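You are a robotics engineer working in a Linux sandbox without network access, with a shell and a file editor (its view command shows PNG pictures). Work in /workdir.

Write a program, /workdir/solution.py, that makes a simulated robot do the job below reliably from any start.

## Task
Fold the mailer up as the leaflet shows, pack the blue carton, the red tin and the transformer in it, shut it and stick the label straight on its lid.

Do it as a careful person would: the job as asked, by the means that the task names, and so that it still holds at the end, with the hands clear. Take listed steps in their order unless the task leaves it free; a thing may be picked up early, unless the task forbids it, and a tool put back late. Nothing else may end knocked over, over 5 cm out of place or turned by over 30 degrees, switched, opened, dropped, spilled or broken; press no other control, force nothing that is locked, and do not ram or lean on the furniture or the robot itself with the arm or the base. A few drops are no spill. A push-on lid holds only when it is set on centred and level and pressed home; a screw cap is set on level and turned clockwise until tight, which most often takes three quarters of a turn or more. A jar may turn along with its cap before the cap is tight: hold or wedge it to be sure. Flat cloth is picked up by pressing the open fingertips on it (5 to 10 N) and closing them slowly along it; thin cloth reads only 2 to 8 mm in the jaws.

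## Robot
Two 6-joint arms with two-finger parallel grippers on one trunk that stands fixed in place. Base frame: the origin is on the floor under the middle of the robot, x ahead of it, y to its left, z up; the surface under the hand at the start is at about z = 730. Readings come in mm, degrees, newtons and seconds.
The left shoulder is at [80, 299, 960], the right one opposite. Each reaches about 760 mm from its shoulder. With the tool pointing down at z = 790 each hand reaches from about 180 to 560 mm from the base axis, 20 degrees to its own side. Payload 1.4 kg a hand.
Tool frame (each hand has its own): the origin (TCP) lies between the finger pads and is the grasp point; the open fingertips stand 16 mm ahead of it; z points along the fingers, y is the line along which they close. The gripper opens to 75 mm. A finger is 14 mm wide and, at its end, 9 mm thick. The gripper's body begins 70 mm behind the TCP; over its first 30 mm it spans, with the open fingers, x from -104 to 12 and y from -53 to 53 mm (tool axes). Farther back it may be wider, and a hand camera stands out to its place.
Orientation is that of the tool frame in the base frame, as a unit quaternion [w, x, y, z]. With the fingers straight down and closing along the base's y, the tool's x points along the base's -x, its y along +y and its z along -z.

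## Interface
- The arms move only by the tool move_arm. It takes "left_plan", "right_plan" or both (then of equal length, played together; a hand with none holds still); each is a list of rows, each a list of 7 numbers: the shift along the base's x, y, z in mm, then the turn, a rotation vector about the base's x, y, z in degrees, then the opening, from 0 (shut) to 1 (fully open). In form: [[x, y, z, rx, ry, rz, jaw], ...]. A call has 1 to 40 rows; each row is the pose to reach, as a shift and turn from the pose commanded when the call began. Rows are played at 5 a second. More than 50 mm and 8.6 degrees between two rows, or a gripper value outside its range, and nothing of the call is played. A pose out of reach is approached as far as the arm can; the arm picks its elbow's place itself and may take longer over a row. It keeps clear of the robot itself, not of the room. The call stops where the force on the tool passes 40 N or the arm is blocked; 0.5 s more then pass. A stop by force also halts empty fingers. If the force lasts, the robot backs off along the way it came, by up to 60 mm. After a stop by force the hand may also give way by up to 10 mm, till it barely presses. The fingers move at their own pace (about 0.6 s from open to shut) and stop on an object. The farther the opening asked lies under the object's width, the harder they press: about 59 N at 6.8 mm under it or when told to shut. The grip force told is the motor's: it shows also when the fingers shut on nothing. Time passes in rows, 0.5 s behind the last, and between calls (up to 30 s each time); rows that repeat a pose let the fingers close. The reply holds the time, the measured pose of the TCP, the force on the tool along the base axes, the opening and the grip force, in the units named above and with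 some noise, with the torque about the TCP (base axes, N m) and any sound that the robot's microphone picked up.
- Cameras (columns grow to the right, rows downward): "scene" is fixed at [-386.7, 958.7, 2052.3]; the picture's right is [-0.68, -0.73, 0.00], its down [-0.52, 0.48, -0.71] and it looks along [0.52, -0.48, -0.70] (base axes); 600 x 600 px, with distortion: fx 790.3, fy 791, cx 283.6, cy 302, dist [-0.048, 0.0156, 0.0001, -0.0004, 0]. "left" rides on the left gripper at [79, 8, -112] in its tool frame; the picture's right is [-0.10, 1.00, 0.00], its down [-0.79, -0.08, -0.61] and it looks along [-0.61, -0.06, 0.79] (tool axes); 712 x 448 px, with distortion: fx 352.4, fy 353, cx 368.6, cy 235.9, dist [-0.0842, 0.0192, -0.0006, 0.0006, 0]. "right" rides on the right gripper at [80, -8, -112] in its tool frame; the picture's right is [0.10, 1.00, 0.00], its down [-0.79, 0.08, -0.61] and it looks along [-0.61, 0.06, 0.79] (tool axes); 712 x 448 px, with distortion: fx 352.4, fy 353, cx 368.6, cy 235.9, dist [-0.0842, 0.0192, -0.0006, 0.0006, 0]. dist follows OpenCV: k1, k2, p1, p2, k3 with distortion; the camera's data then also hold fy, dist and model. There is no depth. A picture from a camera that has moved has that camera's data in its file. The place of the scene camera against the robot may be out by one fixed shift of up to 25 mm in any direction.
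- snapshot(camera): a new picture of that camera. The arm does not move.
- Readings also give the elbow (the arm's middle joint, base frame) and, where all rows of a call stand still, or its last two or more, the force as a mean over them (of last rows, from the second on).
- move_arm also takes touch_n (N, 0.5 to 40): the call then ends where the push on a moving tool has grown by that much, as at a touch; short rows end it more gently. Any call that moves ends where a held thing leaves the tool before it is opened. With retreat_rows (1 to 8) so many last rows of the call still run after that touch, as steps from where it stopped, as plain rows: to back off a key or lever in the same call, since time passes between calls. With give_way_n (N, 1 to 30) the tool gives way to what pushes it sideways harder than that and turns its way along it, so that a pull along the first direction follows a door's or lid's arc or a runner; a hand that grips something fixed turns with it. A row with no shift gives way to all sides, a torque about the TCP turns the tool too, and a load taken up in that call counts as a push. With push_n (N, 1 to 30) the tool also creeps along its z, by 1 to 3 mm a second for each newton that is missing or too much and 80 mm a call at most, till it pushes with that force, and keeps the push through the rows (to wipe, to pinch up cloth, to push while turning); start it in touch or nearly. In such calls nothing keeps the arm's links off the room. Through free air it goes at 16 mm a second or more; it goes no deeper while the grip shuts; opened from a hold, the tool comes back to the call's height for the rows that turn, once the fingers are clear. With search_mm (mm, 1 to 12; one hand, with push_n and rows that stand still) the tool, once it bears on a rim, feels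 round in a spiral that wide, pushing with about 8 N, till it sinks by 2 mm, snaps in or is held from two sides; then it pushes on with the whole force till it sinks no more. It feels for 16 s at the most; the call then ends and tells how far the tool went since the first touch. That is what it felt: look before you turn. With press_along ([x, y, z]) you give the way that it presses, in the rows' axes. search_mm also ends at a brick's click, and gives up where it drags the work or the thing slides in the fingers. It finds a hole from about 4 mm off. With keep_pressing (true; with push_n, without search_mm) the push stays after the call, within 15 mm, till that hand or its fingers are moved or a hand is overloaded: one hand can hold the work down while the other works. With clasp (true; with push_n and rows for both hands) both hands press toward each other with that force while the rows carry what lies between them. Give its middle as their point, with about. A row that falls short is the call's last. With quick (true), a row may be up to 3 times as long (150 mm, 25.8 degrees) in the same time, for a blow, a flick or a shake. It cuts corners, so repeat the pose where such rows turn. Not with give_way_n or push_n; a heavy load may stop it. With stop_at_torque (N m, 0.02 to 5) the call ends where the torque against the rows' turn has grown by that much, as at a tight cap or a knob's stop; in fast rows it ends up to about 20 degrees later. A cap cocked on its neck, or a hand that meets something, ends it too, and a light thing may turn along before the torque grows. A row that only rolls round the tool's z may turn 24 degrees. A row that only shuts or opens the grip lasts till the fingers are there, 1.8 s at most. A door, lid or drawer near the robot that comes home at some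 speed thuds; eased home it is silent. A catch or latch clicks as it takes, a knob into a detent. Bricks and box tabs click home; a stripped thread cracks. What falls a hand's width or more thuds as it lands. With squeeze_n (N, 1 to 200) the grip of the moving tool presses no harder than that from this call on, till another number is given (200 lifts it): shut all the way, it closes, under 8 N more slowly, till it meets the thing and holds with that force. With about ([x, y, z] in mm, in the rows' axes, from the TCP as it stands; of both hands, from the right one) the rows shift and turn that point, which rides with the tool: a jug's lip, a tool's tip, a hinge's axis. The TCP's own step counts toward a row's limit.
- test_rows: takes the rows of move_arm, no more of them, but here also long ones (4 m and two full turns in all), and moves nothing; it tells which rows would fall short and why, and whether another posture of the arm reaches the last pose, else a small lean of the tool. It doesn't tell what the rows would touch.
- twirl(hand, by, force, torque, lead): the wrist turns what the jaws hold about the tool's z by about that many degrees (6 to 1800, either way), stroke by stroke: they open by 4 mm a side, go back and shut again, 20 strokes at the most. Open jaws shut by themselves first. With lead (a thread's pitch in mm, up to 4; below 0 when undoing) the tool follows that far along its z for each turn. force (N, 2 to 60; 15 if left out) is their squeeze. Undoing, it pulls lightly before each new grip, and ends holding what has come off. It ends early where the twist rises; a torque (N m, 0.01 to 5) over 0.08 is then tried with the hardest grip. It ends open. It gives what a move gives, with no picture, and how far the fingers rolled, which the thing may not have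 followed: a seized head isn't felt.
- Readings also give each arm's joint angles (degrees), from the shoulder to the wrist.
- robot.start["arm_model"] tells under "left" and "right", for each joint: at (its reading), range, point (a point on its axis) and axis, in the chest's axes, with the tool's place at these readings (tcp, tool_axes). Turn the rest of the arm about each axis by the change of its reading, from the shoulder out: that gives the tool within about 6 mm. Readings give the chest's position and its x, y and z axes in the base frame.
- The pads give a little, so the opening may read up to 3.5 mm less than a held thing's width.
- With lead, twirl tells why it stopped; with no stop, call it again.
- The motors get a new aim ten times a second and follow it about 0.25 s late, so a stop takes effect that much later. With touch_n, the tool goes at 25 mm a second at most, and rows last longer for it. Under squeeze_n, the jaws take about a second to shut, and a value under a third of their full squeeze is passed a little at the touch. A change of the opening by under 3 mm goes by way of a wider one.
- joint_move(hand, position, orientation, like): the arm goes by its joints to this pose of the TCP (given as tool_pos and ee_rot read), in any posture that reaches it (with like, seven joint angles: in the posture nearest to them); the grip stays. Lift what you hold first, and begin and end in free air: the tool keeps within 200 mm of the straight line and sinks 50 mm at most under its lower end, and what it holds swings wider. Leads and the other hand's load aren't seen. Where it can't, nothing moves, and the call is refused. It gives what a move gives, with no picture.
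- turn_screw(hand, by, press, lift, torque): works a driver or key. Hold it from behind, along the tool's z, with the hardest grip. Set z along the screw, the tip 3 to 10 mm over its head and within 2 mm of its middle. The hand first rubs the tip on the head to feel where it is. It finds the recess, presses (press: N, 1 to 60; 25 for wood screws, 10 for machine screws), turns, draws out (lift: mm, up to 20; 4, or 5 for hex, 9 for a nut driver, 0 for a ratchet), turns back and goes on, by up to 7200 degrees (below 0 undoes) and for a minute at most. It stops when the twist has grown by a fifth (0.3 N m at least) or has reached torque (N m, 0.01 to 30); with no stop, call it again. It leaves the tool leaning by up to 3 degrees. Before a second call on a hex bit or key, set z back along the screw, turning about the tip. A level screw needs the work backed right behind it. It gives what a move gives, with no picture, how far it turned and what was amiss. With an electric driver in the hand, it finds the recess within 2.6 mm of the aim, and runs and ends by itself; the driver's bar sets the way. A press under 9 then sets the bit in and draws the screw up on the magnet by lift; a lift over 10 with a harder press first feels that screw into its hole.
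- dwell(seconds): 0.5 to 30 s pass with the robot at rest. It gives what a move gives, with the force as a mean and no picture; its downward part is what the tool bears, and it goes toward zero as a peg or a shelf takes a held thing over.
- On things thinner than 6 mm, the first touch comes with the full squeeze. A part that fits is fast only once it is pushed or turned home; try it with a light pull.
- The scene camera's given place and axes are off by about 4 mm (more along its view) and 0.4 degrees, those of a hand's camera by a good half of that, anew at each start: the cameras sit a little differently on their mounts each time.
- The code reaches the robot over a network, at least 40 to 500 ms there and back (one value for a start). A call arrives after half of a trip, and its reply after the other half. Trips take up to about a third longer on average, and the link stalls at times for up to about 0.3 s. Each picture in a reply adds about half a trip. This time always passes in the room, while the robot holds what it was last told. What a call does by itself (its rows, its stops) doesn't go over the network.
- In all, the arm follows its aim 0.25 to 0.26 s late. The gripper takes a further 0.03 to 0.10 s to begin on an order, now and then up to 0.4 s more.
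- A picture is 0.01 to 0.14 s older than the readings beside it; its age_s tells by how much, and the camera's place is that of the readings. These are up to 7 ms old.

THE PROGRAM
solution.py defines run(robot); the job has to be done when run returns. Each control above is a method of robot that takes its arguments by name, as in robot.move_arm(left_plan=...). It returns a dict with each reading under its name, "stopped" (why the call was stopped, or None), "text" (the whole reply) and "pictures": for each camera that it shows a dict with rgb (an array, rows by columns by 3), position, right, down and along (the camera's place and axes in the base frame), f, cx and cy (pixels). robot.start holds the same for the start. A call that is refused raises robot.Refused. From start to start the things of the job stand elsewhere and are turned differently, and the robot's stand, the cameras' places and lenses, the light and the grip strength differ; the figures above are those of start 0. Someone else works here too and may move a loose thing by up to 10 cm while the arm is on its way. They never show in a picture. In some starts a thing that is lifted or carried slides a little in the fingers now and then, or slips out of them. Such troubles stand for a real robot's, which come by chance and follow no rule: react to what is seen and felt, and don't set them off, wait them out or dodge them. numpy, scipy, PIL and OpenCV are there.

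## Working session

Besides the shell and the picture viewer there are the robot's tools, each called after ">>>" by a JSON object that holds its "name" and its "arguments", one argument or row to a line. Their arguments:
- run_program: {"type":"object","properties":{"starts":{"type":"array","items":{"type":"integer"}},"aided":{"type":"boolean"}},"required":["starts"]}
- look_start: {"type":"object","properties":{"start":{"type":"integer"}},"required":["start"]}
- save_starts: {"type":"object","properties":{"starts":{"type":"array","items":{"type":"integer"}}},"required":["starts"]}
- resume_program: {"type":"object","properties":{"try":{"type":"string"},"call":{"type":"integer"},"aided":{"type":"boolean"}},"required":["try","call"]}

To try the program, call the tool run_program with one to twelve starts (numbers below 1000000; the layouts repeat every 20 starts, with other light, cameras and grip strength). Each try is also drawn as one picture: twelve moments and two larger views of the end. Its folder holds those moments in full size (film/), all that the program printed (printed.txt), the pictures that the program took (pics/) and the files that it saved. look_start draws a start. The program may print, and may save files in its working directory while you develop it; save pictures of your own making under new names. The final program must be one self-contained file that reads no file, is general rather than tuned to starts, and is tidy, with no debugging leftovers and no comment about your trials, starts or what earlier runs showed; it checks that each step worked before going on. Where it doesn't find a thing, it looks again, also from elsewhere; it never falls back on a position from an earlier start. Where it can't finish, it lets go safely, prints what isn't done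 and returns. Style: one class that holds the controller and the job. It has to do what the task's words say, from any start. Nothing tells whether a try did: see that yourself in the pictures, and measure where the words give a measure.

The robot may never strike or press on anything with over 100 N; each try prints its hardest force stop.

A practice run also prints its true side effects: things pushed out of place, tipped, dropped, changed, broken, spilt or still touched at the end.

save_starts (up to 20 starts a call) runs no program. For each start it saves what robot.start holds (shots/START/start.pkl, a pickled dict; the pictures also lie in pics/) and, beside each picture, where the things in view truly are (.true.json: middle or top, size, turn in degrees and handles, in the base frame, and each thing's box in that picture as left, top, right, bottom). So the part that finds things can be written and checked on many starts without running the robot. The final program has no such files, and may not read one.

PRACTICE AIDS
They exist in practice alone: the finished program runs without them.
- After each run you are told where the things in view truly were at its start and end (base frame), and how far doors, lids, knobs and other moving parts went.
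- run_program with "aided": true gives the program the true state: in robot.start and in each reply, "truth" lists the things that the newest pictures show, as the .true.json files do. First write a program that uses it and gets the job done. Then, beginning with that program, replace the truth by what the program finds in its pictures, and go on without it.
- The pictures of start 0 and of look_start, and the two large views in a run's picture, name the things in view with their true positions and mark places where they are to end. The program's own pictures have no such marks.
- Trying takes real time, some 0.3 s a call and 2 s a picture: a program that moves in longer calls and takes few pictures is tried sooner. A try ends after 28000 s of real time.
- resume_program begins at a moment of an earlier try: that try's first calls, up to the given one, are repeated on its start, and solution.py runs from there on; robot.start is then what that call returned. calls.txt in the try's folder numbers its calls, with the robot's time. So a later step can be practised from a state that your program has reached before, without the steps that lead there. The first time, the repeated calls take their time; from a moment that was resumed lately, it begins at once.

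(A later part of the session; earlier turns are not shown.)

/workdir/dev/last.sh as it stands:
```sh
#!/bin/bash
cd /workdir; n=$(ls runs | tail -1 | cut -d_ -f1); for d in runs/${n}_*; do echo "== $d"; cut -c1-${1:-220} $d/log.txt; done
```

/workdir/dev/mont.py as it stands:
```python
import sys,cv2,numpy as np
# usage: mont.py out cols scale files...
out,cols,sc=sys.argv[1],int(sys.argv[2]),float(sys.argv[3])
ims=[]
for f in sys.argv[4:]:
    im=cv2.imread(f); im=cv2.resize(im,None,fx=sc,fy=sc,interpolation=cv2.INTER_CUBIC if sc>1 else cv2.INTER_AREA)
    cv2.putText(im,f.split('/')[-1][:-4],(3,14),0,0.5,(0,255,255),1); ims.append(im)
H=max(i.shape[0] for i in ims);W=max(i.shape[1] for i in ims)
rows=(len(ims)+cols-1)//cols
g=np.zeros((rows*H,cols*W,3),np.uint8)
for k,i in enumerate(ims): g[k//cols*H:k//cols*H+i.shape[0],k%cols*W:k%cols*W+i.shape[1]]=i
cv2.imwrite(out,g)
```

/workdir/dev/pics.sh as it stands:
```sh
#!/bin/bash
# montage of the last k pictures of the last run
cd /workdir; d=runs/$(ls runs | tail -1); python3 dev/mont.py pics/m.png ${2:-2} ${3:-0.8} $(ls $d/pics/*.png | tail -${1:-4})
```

>>> {"name": "resume_program", "arguments": {
  "try": "041_start9",
  "call": 77,
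  "aided": true
}}

```text
start 9: the program ran to its end; ended at 205 s after 35 calls; force stops 0; side effects: spares box is still touched; picture: runs/044_start9/film.png
truly, at the start (base frame, mm): mailer middle [324.0, 65.0, 742.0], turned -90.0 degrees; blue carton middle [545.0, 303.0, 752.0], turned 91.0 degrees; mailer inside top [328.0, 65.0, 744.0], turned -90.0 degrees; red tin middle [370.0, 329.0, 751.0], turned -144.0 degrees; transformer middle [545.0, 369.0, 752.0], turned 177.0 degrees; label middle [492.0, -210.0, 816.0], turned -90.0 degrees; mailer right front ear middle [237.0, -51.0, 742.0], turned to -0.0 degrees (shut 90.0, open 0.0); mailer right outer wall middle [324.0, -58.0, 742.0], turned to 0.0 degrees (shut 90.0, open 0.0); mailer right wall top middle [324.0, -90.0, 742.0], turned to -0.0 degrees (shut 90.0, open 0.0); mailer right inner wall middle [324.0, -122.0, 742.0], turned to -0.0 degrees (shut 90.0, open 0.0); mailer left inner wall middle [324.0, 252.0, 742.0], turned to -0.0 degrees (shut 90.0, open 0.0); mailer front wall middle [236.0, 65.0, 742.0], turned to 0.0 degrees (shut 90.0, open 0.0); mailer left wall top middle [324.0, 220.0, 742.0], turned to -0.0 degrees (shut 90.0, open 0.0); mailer right back ear middle [411.0, -51.0, 742.0], turned to 0.0 degrees (shut 90.0, open 0.0); mailer left outer wall middle [324.0, 187.0, 742.0], turned to 0.0 degrees (shut 90.0, open 0.0); packing board middle [394.0, 65.0, 735.0], turned -90.0 degrees
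truly, at the end (base frame, mm): mailer middle [334.0, 57.0, 742.0], turned -87.0 degrees; blue carton middle [545.0, 303.0, 752.0], turned 91.0 degrees; mailer inside top [338.0, 57.0, 744.0], turned -87.0 degrees; transformer middle [545.0, 369.0, 752.0], turned 177.0 degrees; label middle [492.0, -210.0, 816.0], turned -90.0 degrees; packing board middle [394.0, 65.0, 735.0], turned -90.0 degrees; mailer left outer wall middle [327.0, 179.0, 743.0], turned to 0.6 degrees (shut 90.0, open 0.0); mailer front wall middle [264.0, 53.0, 769.0], turned to 66.9 degrees (shut 90.0, open 0.0); mailer right front ear middle [293.0, -44.0, 778.0], turned to 72.4 degrees (shut 90.0, open 0.0); mailer back wall middle [401.0, 61.0, 770.0], turned to 73.1 degrees (shut 90.0, open 0.0); mailer left front ear middle [257.0, 168.0, 768.0], turned to -0.1 degrees (shut 90.0, open 0.0); mailer left back ear middle [395.0, 177.0, 769.0], turned to -1.2 degrees (shut 90.0, open 0.0); mailer left wall top middle [325.0, 211.0, 743.0], turned to 1.0 degrees (shut 90.0, open 0.0); mailer right back ear middle [383.0, -38.0, 776.0], turned to 72.8 degrees (shut 90.0, open 0.0); mailer right lid wing middle [418.0, -32.0, 859.0], turned to 58.3 degrees (shut 90.0, open 0.0); mailer right outer wall middle [341.0, -65.0, 748.0], turned to 11.5 degrees (shut 90.0, open 0.0)
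truly, parts that move: mailer right front ear turns from 90 (shut) to 0 (open) degrees: -0 at the start, -1.2 to 172 on the way, 72.4 at the end; mailer right outer wall turns from 90 (shut) to 0 (open) degrees: 0 at the start, 0 to 25.5 on the way, 11.5 at the end; mailer right wall top turns from 90 (shut) to 0 (open) degrees: -0 at the start, -0 to 41.2 on the way, 16.5 at the end; mailer right inner wall turns from 90 (shut) to 0 (open) degrees: -0 at the start, -0.6 to 13.4 on the way, -0.6 at the end; mailer left inner wall turns from 90 (shut) to 0 (open) degrees: -0 at the start, -0 to -0 on the way, 0 at the end; mailer front wall turns from 90 (shut) to 0 (open) degrees: 0 at the start, 0 to 86.4 on the way, 66.9 at the end; mailer left wall top turns from 90 (shut) to 0 (open) degrees: -0 at the start, -0 to 1 on the way, 1 at the end; mailer right back ear turns from 90 (shut) to 0 (open) degrees: 0 at the start, 0 to 163.5 on the way, 72.8 at the end
```

```bash
cd /workdir; dev/last.sh; dev/pics.sh 6 3 0.7
```

```text
== runs/044_start9
[333.  58.   3.] {'F': 77.8, 'B': 72.9, 'lid': 1.5, 'flap': 0, 'wL': 0.6, 'wR': 0.7, 'eFL': -0.1, 'eFR': -1.2, 'eBL': -1.2, 'eBR': 0.8, 'oL': 0.6, 'tL': 1.0, 'iL': 0.0, 'oR': 0.4, 'tR': -0.0, 'iR': -0.0}
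  hold [-0.3 47.8 -0.7] [-3.3, 4.6, 22.1]
held #79 M(333,58,742) y3 t0  l err[ 0.3 -2.8  1.4] F[-3.3  4.6 22.1]
at #80 M(333,57,742) y3 t0  r err[ 0.3  0.3 -1.2] F[-1.3 -1.1  1.9]
eFR 20 #81 F=79.9 eFR=17 r err[-0.3  0.1  0.1] F[-3.2 -0.2  1.7]
eFR 45 #82 F=86.4 eFR=43.8 r err[0.4 0.7 0.3] F[-3.2 -1.7  0.3]
eFR 90 #83 F=81.9 eFR=106 r err[ 0.7 -2.  -1.6] F[-1.1 -2.4  2. ]
eFR 160 #84 F=70.6 eFR=172 r err[ 5.9 -0.4  0.2] F[ 1.8 -0.5  1.5]
rel #85 eFR=89.8 r err[ 0.8 -0.1  1.2] F[ 2.5 -0.2 -1.8]
at #86  r err[-0.2  6.2 -0.6] F[ -0.4 -10.2   5.2]
eBR 20 #87 M(333,57,743) y3 t0 B=81.1 eBR=20.3 r err[-1.2  3.9  1.1] F[ 3.6 -9.1 -0.5]
eBR 45 #88 M(334,57,742) y3 t0 B=79.1 eBR=58 r err[3.4 1.3 1.3] F[ 3.5 -3.8 -1.7]
eBR 90 #89 B=83.5 eBR=95.6 r err[5.8 0.4 1.9] F[-0.7 -2.7 -0.7]
eBR 160 #90 B=74.4 wR=116 eBR=164 r err[-5.4  3.  -1.7] F[-1.6 -4.   2.1]
rel #91 B=73.5 eBR=83.9 r err[-0.6  0.5 -0.7] F[-1.6 -0.1  0.5]
first #98 oR=7.5 tR=7.6 iR=7 r err[ 1.4 -2.3  0.5] F[ 0.6 -5.  -1.1]
down #99 lid=-0.1 oR=-0 tR=0.8 iR=0.9
(42, 26) #101 oR=25.5 tR=41.2 iR=13.4 r err[-5.5 -1.7 -0.6] F[ 0.8 -1.8 -2. ]
(70, 45) #102 wR=58.3 oR=11.5 r err[ 0.4 -1.4 -0.9] F[-0.6 -1.5  0.5]
(84, 65) #103 tR=16.5 r err[2.  1.2 0.4] F[-0.3  0.1  1.4]
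(90, 90) #104  r err[ 0.5 -0.9 -2.3] F[-1.6 -1.   1.9]
(90, 130) #107 B=77.5 wR=70.6 eBR=87.5 r err[-1.7 -4.3 -7.3] F[-6.3 -3.3 17. ]
(90, 165) #108 B=79.6 wR=89.1 eBR=96.2 r err[ -3.6 -10.1 -10.2] F[-8.1 -1.6 21.1]
squeezed w0.0 #109 F=68.5 B=81.6 eFR=88.4 eBR=97.3 iR=-0.6 r err[ -1.4  -4.6 -10. ] F[-7.6 -2.2 24.7]
off #110 F=66.9 B=73.1 wR=58.3 eFR=72.4 eBR=72.8
real 114 s
```

```bash
cd /workdir; ls; ls dev; wc -l dev/*.py
```

```text
__pycache__
dev
pics
runs
shots
solution.py
start0
__pycache__
base.py
build.sh
core.py
devkit.py
e1.py
e10.py
e11.py
e12.py
e13.py
e14.py
e15.py
e16.py
e17.py
e18.py
e2.py
e3.py
e4.py
e5.py
e6.py
e7.py
e8.py
e9.py
geo.py
kin.py
last.sh
mont.py
off.py
offl.py
p1.py
p2.py
p3.py
p4.py
p5.py
p6.py
p7.py
p8.py
pics.sh
plan.py
vis.py
   32 dev/base.py
  443 dev/core.py
  223 dev/devkit.py
   18 dev/e1.py
   31 dev/e10.py
   18 dev/e11.py
   15 dev/e12.py
   18 dev/e13.py
   23 dev/e14.py
   20 dev/e15.py
   24 dev/e16.py
   13 dev/e17.py
    6 dev/e18.py
   22 dev/e2.py
   19 dev/e3.py
   21 dev/e4.py
   20 dev/e5.py
   27 dev/e6.py
   23 dev/e7.py
   26 dev/e8.py
   29 dev/e9.py
   60 dev/geo.py
   34 dev/kin.py
   12 dev/mont.py
    6 dev/off.py
    5 dev/offl.py
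   18 dev/p1.py
   11 dev/p2.py
   11 dev/p3.py
   10 dev/p4.py
    8 dev/p5.py
    7 dev/p6.py
   15 dev/p7.py
    9 dev/p8.py
  154 dev/plan.py
   69 dev/vis.py
 1500 total
```

```bash
cd /workdir; cat dev/core.py
```

```text
"""Folds a roll-end mailer, packs three goods in it, shuts it and labels it."""
from collections import namedtuple

import cv2
import numpy as np
from scipy.optimize import least_squares
from scipy.spatial.transform import Rotation

HANDS = ("left", "right")
SIDE = {"left": 1, "right": -1}
JOINTS = [0, 1, 3, 4, 5, 6]
DOWN = np.diag([-1.0, 1.0, -1.0])
TIP = 16.0
STIFFNESS = np.array([290, 300, 320, 25, 15.5, 9])
Waypoint = namedtuple("Waypoint", "pos rot jaw push", defaults=[np.zeros(3)])
FINGERTIPS = np.array([[5.3, -39.5, 15.2], [5.3, 39.5, 15.2]])
BOARD_Z = 741.0
CARD = 2.6
HALF_BLANK = [
    (-107, 0), (-108.5, 5.3), (-112.3, 9.1), (-117.5, 10.5), (-117.5, 90), (-115.5, 90),
    (-113.5, 120), (-99.5, 146), (-66, 146), (-62, 142), (-60.5, 142), (-60.5, 151.5),
    (-56.7, 151.5), (-53.7, 215.6), (-42, 215.6), (-41, 218.3), (-21, 218.3), (-20, 215.6),
    (20, 215.6), (21, 218.3), (41, 218.3), (42, 215.6), (53.7, 215.6), (56.7, 151.5),
    (60.5, 151.5), (60.5, 142), (62, 142), (66, 146), (99.5, 146), (113.5, 120), (115.5, 90),
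    (117.5, 90), (119, 82), (122, 94), (128.2, 103.9), (137.3, 112.6), (151.3, 122.6),
    (168, 131.8), (208.1, 131.8), (226.2, 82), (232, 82), (232, 78), (265, 78), (274, 75),
    (281, 69), (284, 60), (284, 0)]


class Packer:
    class Failed(Exception):
        """A step of the job could not be done."""

    def __init__(self, robot):
        self.robot = robot
        self.state = robot.start
        self.chest = np.array(robot.start["chest position"], float)
        self.model = {h: self.read_model(robot.start["arm_model"][h]) for h in HANDS}
        self.error = {h: np.zeros(21) for h in HANDS}
        self.command = {h: self.read_pose(h) for h in HANDS}
        self.jaw = {h: 1.0 for h in HANDS}
        self.goal = dict.fromkeys(HANDS)
        self.views = []
        self.box = None

    # ---- geometry

    @staticmethod
    def turn(x=0.0, y=0.0, z=0.0):
        return Rotation.from_rotvec([x, y, z], degrees=True).as_matrix()

    @staticmethod
    def turn_between(a, b):
        """The rotation vector, in degrees, that takes orientation a to b."""
        return Rotation.from_matrix(b @ a.T).as_rotvec(degrees=True)

    @staticmethod
    def about(axis, angle):
        x, y, z = axis
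        k = np.array([[0, -z, y], [z, 0, -x], [-y, x, 0]])
        return np.eye(3) + np.sin(angle) * k + (1 - np.cos(angle)) * k @ k

    @staticmethod
    def unit(v):
        v = np.asarray(v, float)
        return v / (np.linalg.norm(v, axis=-1, keepdims=True) + 1e-12)

    # ---- the arms' kinematics

    def read_model(self, m):
        return dict(
            at=np.radians(m["at"])[JOINTS], range=np.radians(m["range"])[JOINTS],
            point=np.array(m["point"])[JOINTS] + self.chest,
            axis=self.unit(np.array(m["axis"])[JOINTS]), tcp=np.array(m["tcp"]) + self.chest,
            axes=Rotation.from_matrix(np.array(m["tool_axes"]).T).as_matrix())

    def read_pose(self, hand):
        w, x, y, z = self.state[hand + "_ee_rot"]
        return (np.array(self.state[hand + "_tool_pos"], float),
                Rotation.from_quat([x, y, z, w]).as_matrix())

    def chain(self, hand, q):
        """The tool's pose and each joint's point and axis at these angles."""
        m = self.model[hand]
        rot, shift, points, axes = np.eye(3), np.zeros(3), [], []
        for point, axis, angle in zip(m["point"], m["axis"], q - m["at"]):
            point, axis = rot @ point + shift, rot @ axis
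            step = self.about(axis, angle)
            rot, shift = step @ rot, step @ (shift - point) + point
            points.append(point)
            axes.append(axis)
        return rot @ m["tcp"] + shift, rot @ m["axes"], np.array(points), np.array(axes)

    def solve(self, hand, pos, rot, q):
        """Joint angles for a pose, searched from q, and what is left of the error."""
        limits = self.model[hand]["range"]
        for _ in range(60):
            p, r, points, axes = self.chain(hand, q)
            miss = np.r_[pos - p, np.radians(self.turn_between(r, rot)) * 200]
            if np.linalg.norm(miss) < 0.03:
                break
            jac = np.vstack([np.cross(axes, p - points).T, 200 * axes.T])
            step = np.linalg.solve(jac.T @ jac + 25 * np.eye(6), jac.T @ miss)
            q = np.clip(q + step * min(1, 0.3 / np.abs(step).max()), limits[:, 0], limits[:, 1])
        return q, np.linalg.norm(miss)

    def joints(self, hand):
        q = np.radians(self.state[hand + "_joint angles"])[JOINTS]
        return self.solve(hand, *self.read_pose(hand), q)[0]

    def true_pose(self, hand, q, error=None):
        """Where the tool really is at these joint readings."""
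        error = self.error[hand] if error is None else error
        pos, rot = self.chain(hand, q + np.radians(error[:6]))[:2]
        base, lean = self.model[hand]["point"][0], self.turn(*error[9:12])
        return lean @ (pos + rot @ error[18:21] - base) + base + error[6:9], lean @ rot

    def true_joints(self, hand, pos, rot, q):
        """The joint readings at which the tool really has this pose, and the miss."""
        error = self.error[hand]
        base, lean = self.model[hand]["point"][0], self.turn(*error[9:12])
        offset = np.radians(error[:6])
        pos = lean.T @ (pos - rot @ error[18:21] - base - error[6:9]) + base
        q, miss = self.solve(hand, pos, lean.T @ rot, q + offset)
        return q - offset, miss

    def pose(self, hand):
        return self.true_pose(hand, self.joints(hand))

    def aim(self, hand):
        """The true pose that the hand is now commanded to."""
        return self.true_pose(hand, self.solve(hand, *self.command[hand], self.joints(hand))[0])

    def tip(self, hand):
        pos, rot = self.pose(hand)
        return pos + TIP * rot[:, 2]

    def reaches(self, hand, pos, rot, margin=4.0):
        q, miss = self.true_joints(hand, pos, rot, self.model[hand]["at"])
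        limits = self.model[hand]["range"]
        room = np.degrees(np.minimum(q - limits[:, 0], limits[:, 1] - q))
        return miss < 0.5 and room.min() > margin and q[2] > np.radians(25)

    # ---- motion

    def move(self, left=None, right=None, step=35.0, hold=0, **options):
        """Takes one hand or both through lists of waypoints; tells whether they got to the end."""
        paths = {h: p for h, p in zip(HANDS, (left, right)) if p}
        last = {h: self.goal[h] or Waypoint(*self.aim(h), self.jaw[h]) for h in paths}
        joints = {h: self.joints(h) for h in paths}
        rows = []
        for k in range(max(map(len, paths.values()))):
            goal = {h: Waypoint(*p[min(k, len(p) - 1)]) for h, p in paths.items()}
            swings = {h: self.swing(h, last[h], goal[h], joints[h]) for h in paths}
            count = int(np.ceil(max(max(
                np.linalg.norm(goal[h].pos - last[h].pos) / step, swings[h][0] / 7,
                np.linalg.norm(np.subtract(goal[h].push, last[h].push)) / 4, 0.5) for h in paths)))
            for share in np.arange(1, count + 1) / count:
                row = {}
                for h in paths:
                    pos = last[h].pos + share * (goal[h].pos - last[h].pos)
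                    push = last[h].push + share * np.subtract(goal[h].push, last[h].push)
                    joints[h], miss = self.true_joints(h, pos, swings[h][1](share), joints[h])
                    if miss > 15:
                        raise self.Failed(f"the {h} hand cannot reach {np.round(pos)}")
                    row[h] = (*self.chain(h, self.braced(h, joints[h], push))[:2], goal[h].jaw)
                rows.append(row)
            last = goal
        rows += rows[-1:] * hold
        self.goal.update(last)
        while rows:
            if not self.play(rows[:40], **options):
                self.goal = dict.fromkeys(HANDS)
                return False
            rows = rows[40:]
        return True

    def swing(self, hand, start, goal, q):
        """How far the tool turns between two waypoints, and its orientation on the way.

        A wide turn follows the joints, so that the wrist takes the way round that it can."""
        turn = self.turn_between(start.rot, goal.rot)
        if np.linalg.norm(turn) < 60:
            return np.linalg.norm(turn), lambda share: self.turn(*(share * turn)) @ start.rot
        end = self.true_joints(hand, goal.pos, goal.rot, self.model[hand]["at"])[0]

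        def between(share):
            return self.true_pose(hand, q + share * (end - q))[1] if share < 1 else goal.rot

        return 10 * max(np.linalg.norm(self.turn_between(between(k / 10), between((k + 1) / 10)))
                        for k in range(10)), between

    def braced(self, hand, q, push):
        """The joint command under which the soft joints stay at q while the fingertips push."""
        pos, rot, points, axes = self.chain(hand, q)
        return q + np.cross(axes, pos + TIP * rot[:, 2] - points) @ push / 1000 / STIFFNESS

    def play(self, rows, **options):
        plans = {}
        for h in rows[0]:
            pos, rot = self.command[h]
            plans[h + "_plan"] = [
                [float(v) for v in (*(row[h][0] - pos), *self.turn_between(rot, row[h][1]), row[h][2])]
                for row in rows]
        self.state = self.robot.move_arm(**plans, **options)
        whole = not self.state["stopped"] and "out of reach" not in self.state["text"]
        for h in rows[0]:
            self.command[h] = rows[-1][h][:2] if whole else self.read_pose(h)
            self.jaw[h] = rows[-1][h][2]
        return whole

    def at(self, tip, rot, jaw=0.0):
        """The waypoint that puts the fingertips at this place."""
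        return np.asarray(tip, float) - TIP * rot[:, 2], rot, jaw

    def settle(self, hand, goal, tolerance=0.6, tries=3):
        """Goes to a waypoint in free air and takes out what the soft joints leave of the way."""
        pos, rot, jaw = goal[:3]
        self.move(**{hand: [goal]}, hold=1)
        for _ in range(tries):
            now, aim = self.pose(hand), self.aim(hand)
            if np.linalg.norm(pos - now[0]) < tolerance:
                break
            self.move(**{hand: [(aim[0] + 0.8 * (pos - now[0]), aim[1], jaw)]}, hold=1)

    def park_pose(self, hand):
        return np.array([270.0, SIDE[hand] * 340 + 50, 1000.0]), DOWN, self.jaw[hand]

    # ---- cameras

    def look(self, camera):
        return self.view(camera, self.robot.snapshot(camera=camera)["pictures"][camera])

    def view(self, camera, picture):
        """A picture with its lens, its corrected pose and its colour measures."""
        rgb = picture["rgb"].astype(np.float32)
        axes = np.array([picture["right"], picture["down"], picture["along"]]).T
        view = dict(
            camera=camera, rgb=rgb, dist=np.array(picture["dist"], float),
            focal=np.array([picture["f"], picture.get("fy", picture["f"])]),
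            centre=np.array([picture["cx"], picture["cy"]]),
            pos=np.array(picture["position"], float), rot=Rotation.from_matrix(axes).as_matrix(),
            redness=np.log((rgb[..., 0] + 8) / (rgb[..., 1] + 8)),
            warmth=rgb[..., 0] - 0.5 * (rgb[..., 1] + rgb[..., 2]))
        if camera in HANDS:
            pos, rot = self.read_pose(camera)
            view["q"] = self.joints(camera)
            pos, rot = self.chain(camera, view["q"])[:2]
            view["mount"] = rot.T @ (view["pos"] - pos), rot.T @ view["rot"]
            view["pos"], view["rot"] = self.camera_pose(view)
        return view

    def camera_pose(self, view, error=None):
        error = self.error[view["camera"]] if error is None else error
        pos, rot = self.true_pose(view["camera"], view["q"], error)
        offset, axes = view["mount"]
        return pos + rot @ (offset + error[12:15]), rot @ self.turn(*error[15:18]) @ axes

    @staticmethod
    def project(view, points, pose=None):
        pos, rot = pose or (view["pos"], view["rot"])
        c = (np.asarray(points, float) - pos) @ rot
        x, y = (c[..., i] / np.maximum(c[..., 2], 1e-3) for i in (0, 1))
        k1, k2, p1, p2, k3 = view["dist"]
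        r2 = np.minimum(x * x + y * y, 3.0)
        gain = 1 + r2 * (k1 + r2 * (k2 + r2 * k3))
        u = x * gain + 2 * p1 * x * y + p2 * (r2 + 2 * x * x)
        v = y * gain + p1 * (r2 + 2 * y * y) + 2 * p2 * x * y
        return np.stack([u, v], -1) * view["focal"] + view["centre"]

    @staticmethod
    def sample(image, pixels):
        pixels = np.clip(pixels, -99, 9999).astype(np.float32)
        return cv2.remap(image, pixels[..., 0], pixels[..., 1], cv2.INTER_LINEAR)

    def plan_view(self, view, image, xs, ys, z):
        """The picture as seen from above, on a grid in the level plane at height z."""
        x, y = np.meshgrid(xs, ys, indexing="ij")
        return self.sample(image, self.project(view, np.stack([x, y, np.full(x.shape, z)], -1)))

    # ---- the flat blank as a calibration target

    @staticmethod
    def blank_outline():
        half = np.array(HALF_BLANK, float)
        return np.vstack([half, half[-2:0:-1] * [1, -1]])

    def placed(self, points, box=None):
        """Points of the mailer's own frame in the room."""
        x, y, yaw = self.box if box is None else box
        return np.asarray(points, float) @ self.turn(z=yaw).T + [x, y, BOARD_Z]

    def blank_marks(self):
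        """Points along the blank's outline and the outward direction at each."""
        outline = np.c_[self.blank_outline(), np.full(len(self.blank_outline()), CARD)]
        points, normals = [], []
        for a, b in zip(outline, np.roll(outline, -1, 0)):
            length, along = np.linalg.norm(b - a), self.unit(b - a)
            count = int((length - 3) / 5) if length > 9 else 0
            for s in 1.5 + (np.arange(count) + 0.5) / max(count, 1) * (length - 3):
                points.append(a + s * along)
                normals.append([-along[1], along[0], 0])
        return np.array(points), np.array(normals)

    def spot_blank(self, views):
        """A rough place of the flat blank: the best match of its shape, card inside, mat around."""
        cell = 4.0
        xs, ys = np.arange(0, 950, cell), np.arange(-350, 600, cell)
        evidence = sum(np.clip(self.plan_view(v, v["redness"], xs, ys, BOARD_Z + CARD) / 0.2, -1, 1)
                       for v in views)
        best = (-np.inf, None)
        for yaw in range(-30, 31, 3):
            corners = self.blank_outline() @ self.turn(z=yaw)[:2, :2].T / cell + [45, 70]
            shape = np.zeros((130, 140), np.uint8)
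            cv2.fillPoly(shape, [np.round(corners[:, ::-1]).astype(np.int32)], 1)
            kernel = np.ones((11, 11), np.uint8)
            rim, ring = shape - cv2.erode(shape, kernel), cv2.dilate(shape, kernel) - shape
            pattern = rim / rim.sum() - ring / ring.sum()
            score = cv2.matchTemplate(evidence, pattern.astype(np.float32), cv2.TM_CCORR)
            i, j = np.unravel_index(score.argmax(), score.shape)
            best = max(best, (score[i, j], (xs[i + 45], ys[j + 70], float(yaw))))
        return np.array(best[1]), best[0]

    def card_edges(self, view, points, normals, pose, reach):
        """Where card meets mat near these model points: pixels, their normals, and which count."""
        pixels = self.project(view, points, pose)
        along = self.unit(self.project(view, points + np.cross(normals, [0, 0, 0.5]), pose) - pixels)
        across = along[:, ::-1] * [1, -1]
        across *= np.sign(np.sum(across * (self.project(view, points + normals / 2, pose) - pixels), 1))[:, None]
        steps = np.arange(-reach - 6, reach + 6.01, 0.5)
        grid = pixels[:, None] + steps[None, :, None] * across[:, None]
        red, warm = (sum(self.sample(view[key], grid + k * along[:, None]) for k in (-1, 0, 1)) / 3
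                     for key in ("redness", "warmth"))
        i = np.arange(12, len(steps) - 12)
        drop = warm[:, i - 2] - warm[:, i + 2]
        score = drop * ((red[:, i - 6] > 0.12) & (np.minimum(red[:, i + 8], red[:, i + 12]) < -0.08))
        rows, peak = np.arange(len(points)), np.clip(score.argmax(1), 1, len(i) - 2)
        before, top, after = (drop[rows, peak + k] for k in (-1, 0, 1))
        shift = steps[i][peak] + np.clip((before - after) / np.minimum(before - 2 * top + after, -1e-6), -2, 2) / 4
        size = np.array(view["redness"].shape[::-1])
        ahead = self.unit(points - pose[0]) @ pose[1][:, 2] > 0.5
        good = (score[rows, peak] > 6) & ahead & np.all((pixels > 8) & (pixels < size - 8), axis=1)
        return pixels + shift[:, None] * across, across, good

    def match_blank(self, view, box):
        """Adds the blank's edges to a view; tells whether enough of them agree."""
        marks, normals = self.blank_marks()
        points, normals = self.placed(marks, box), normals @ self.turn(z=box[2]).T
        pos, rot = view["pos"], view["rot"]
        for reach in (30, 20, 12, 6, 3):
            found, across, good = self.card_edges(view, points, normals, (pos, rot), reach)
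            if good.sum() < 40:
                return False

            def misfit(x):
                pixels = self.project(view, points[good], (pos + x[:3], self.turn(*x[3:]) @ rot))
                pull = x * np.repeat([1, 3], 3) * (0.01 if reach < 10 else 0.1)
                return np.r_[np.sum((pixels - found[good]) * across[good], 1), pull]

            fit = least_squares(misfit, np.zeros(6), loss="cauchy", f_scale=max(0.5, reach / 5))
            pos, rot = pos + fit.x[:3], self.turn(*fit.x[3:]) @ rot
        close = np.abs(fit.fun[:-6]) < 1.2
        view["edges"] = marks[good][close], found[good][close], across[good][close]
        return close.sum() >= 50 and close.mean() > 0.8

    def fingertips(self, views):
        """The two open fingertips in a hand's pictures, where they stand still against card and mat."""
        colour = np.mean([np.linalg.norm(v["rgb"] - v["rgb"].mean(2, keepdims=True), axis=2)
                          + 0.3 * v["rgb"].mean(2) for v in views], 0).astype(np.float32)
        found = []
        for near in self.project(views[0], FINGERTIPS, views[0]["mount"]):
            u, v = np.meshgrid(near[0] + np.arange(-28, 28, 0.25), near[1] + np.arange(-22, 40, 0.25))
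            patch = self.sample(colour, np.stack([u, v], -1))
            finger, beyond = np.percentile(patch[-40:], 15), np.median(patch[:24])
            _, labels, stats, _ = cv2.connectedComponentsWithStats((patch < (finger + beyond) / 2).astype(np.uint8))
            if len(stats) < 2 or beyond < 1.5 * finger:
                return None
            mask = labels == 1 + stats[1:, cv2.CC_STAT_AREA].argmax()
            end = mask & (v < v[mask].min() + 4)
            found.append([u[end].mean(), v[end].mean()])
        return np.array(found)

    def fit_arms(self):
        """Fits both arms' errors and the blank's place to all matched views."""
        spread = np.repeat([0.4, 3, 8, 0.3, 1.5, 0.25, 3], 3)
        prior = np.r_[spread, spread, 100, 100, 30]
        start = np.r_[self.error["left"], self.error["right"], self.box]
        centre = np.r_[np.zeros(42), self.box]
        own = {h: [v for v in self.views if v["camera"] == h] for h in HANDS}
        tips = {h: self.fingertips(own[h]) if len(own[h]) > 3 else None for h in HANDS}

        def errors(x):
            return {"left": x[:21], "right": x[21:42]}

        def of_views(x):
            for view in self.views:
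                marks, found, across = view["edges"]
                pose = self.camera_pose(view, errors(x)[view["camera"]])
                pixels = self.project(view, self.placed(marks, x[42:]), pose)
                yield np.sum((pixels - found) * across, 1) / np.sqrt(len(marks))

        def of_tips(x):
            for hand, error in errors(x).items():
                if tips[hand] is not None:
                    offset, axes = own[hand][0]["mount"]
                    mount = offset + error[12:15], self.turn(*error[15:18]) @ axes
                    yield 0.7 * (self.project(own[hand][0], FINGERTIPS, mount) - tips[hand]).ravel()

        fit = least_squares(lambda x: np.concatenate([*of_views(x), *of_tips(x), 0.25 * (x - centre) / prior]),
                            start, x_scale=prior, max_nfev=12)
        self.error, self.box = errors(fit.x), fit.x[42:]
        self.goal = dict.fromkeys(HANDS)
        return np.array([np.linalg.norm(r) for r in of_views(fit.x)])

    def gaze(self, target, rot, distance):
        """The waypoint from which a hand's camera sees the target just beyond the fingertips."""
        return target - rot @ (np.array([79, 0, -112]) + distance * np.array([-0.42, 0, 0.91])), rot, 1.0

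    def calibrate(self):
        views = [self.view(c, p) for c, p in self.robot.start["pictures"].items()]
        self.box, _ = self.spot_blank(views)
        self.move(**{h: [self.park_pose(h)] for h in HANDS})
        for hand in HANDS:
            s = SIDE[hand]
            for yaw, pitch, roll, ahead, distance in (
                    (0, 10, 0, 10, 320), (-40, 5, 0, 20, 290), (-80, -15, 0, 20, 260), (-50, -30, -20, 60, 240),
                    (0, -20, -25, 90, 240), (35, 0, -30, 30, 260), (0, 15, 10, 0, 230), (-30, 0, 25, 20, 250),
                    (0, -30, 0, 130, 230)):
                for back in (0, 20, 40, 60, 80):
                    rot = self.turn(z=s * yaw) @ self.turn(y=pitch) @ self.turn(x=s * roll) @ DOWN
                    goal = self.gaze(self.placed([ahead - back, s * (20 + back), 0]), rot, distance)
                    if self.reaches(hand, *goal[:2]):
                        break
                else:
                    continue
                self.move(**{hand: [goal]}, hold=1)
                view = self.look(hand)
                if self.match_blank(view, self.box):
                    self.views.append(view)
                    if sum(v["camera"] == hand for v in self.views) in (1, 3):
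                        self.fit_arms()
            self.move(**{hand: [self.park_pose(hand)]})
        return self.fit_arms()
```

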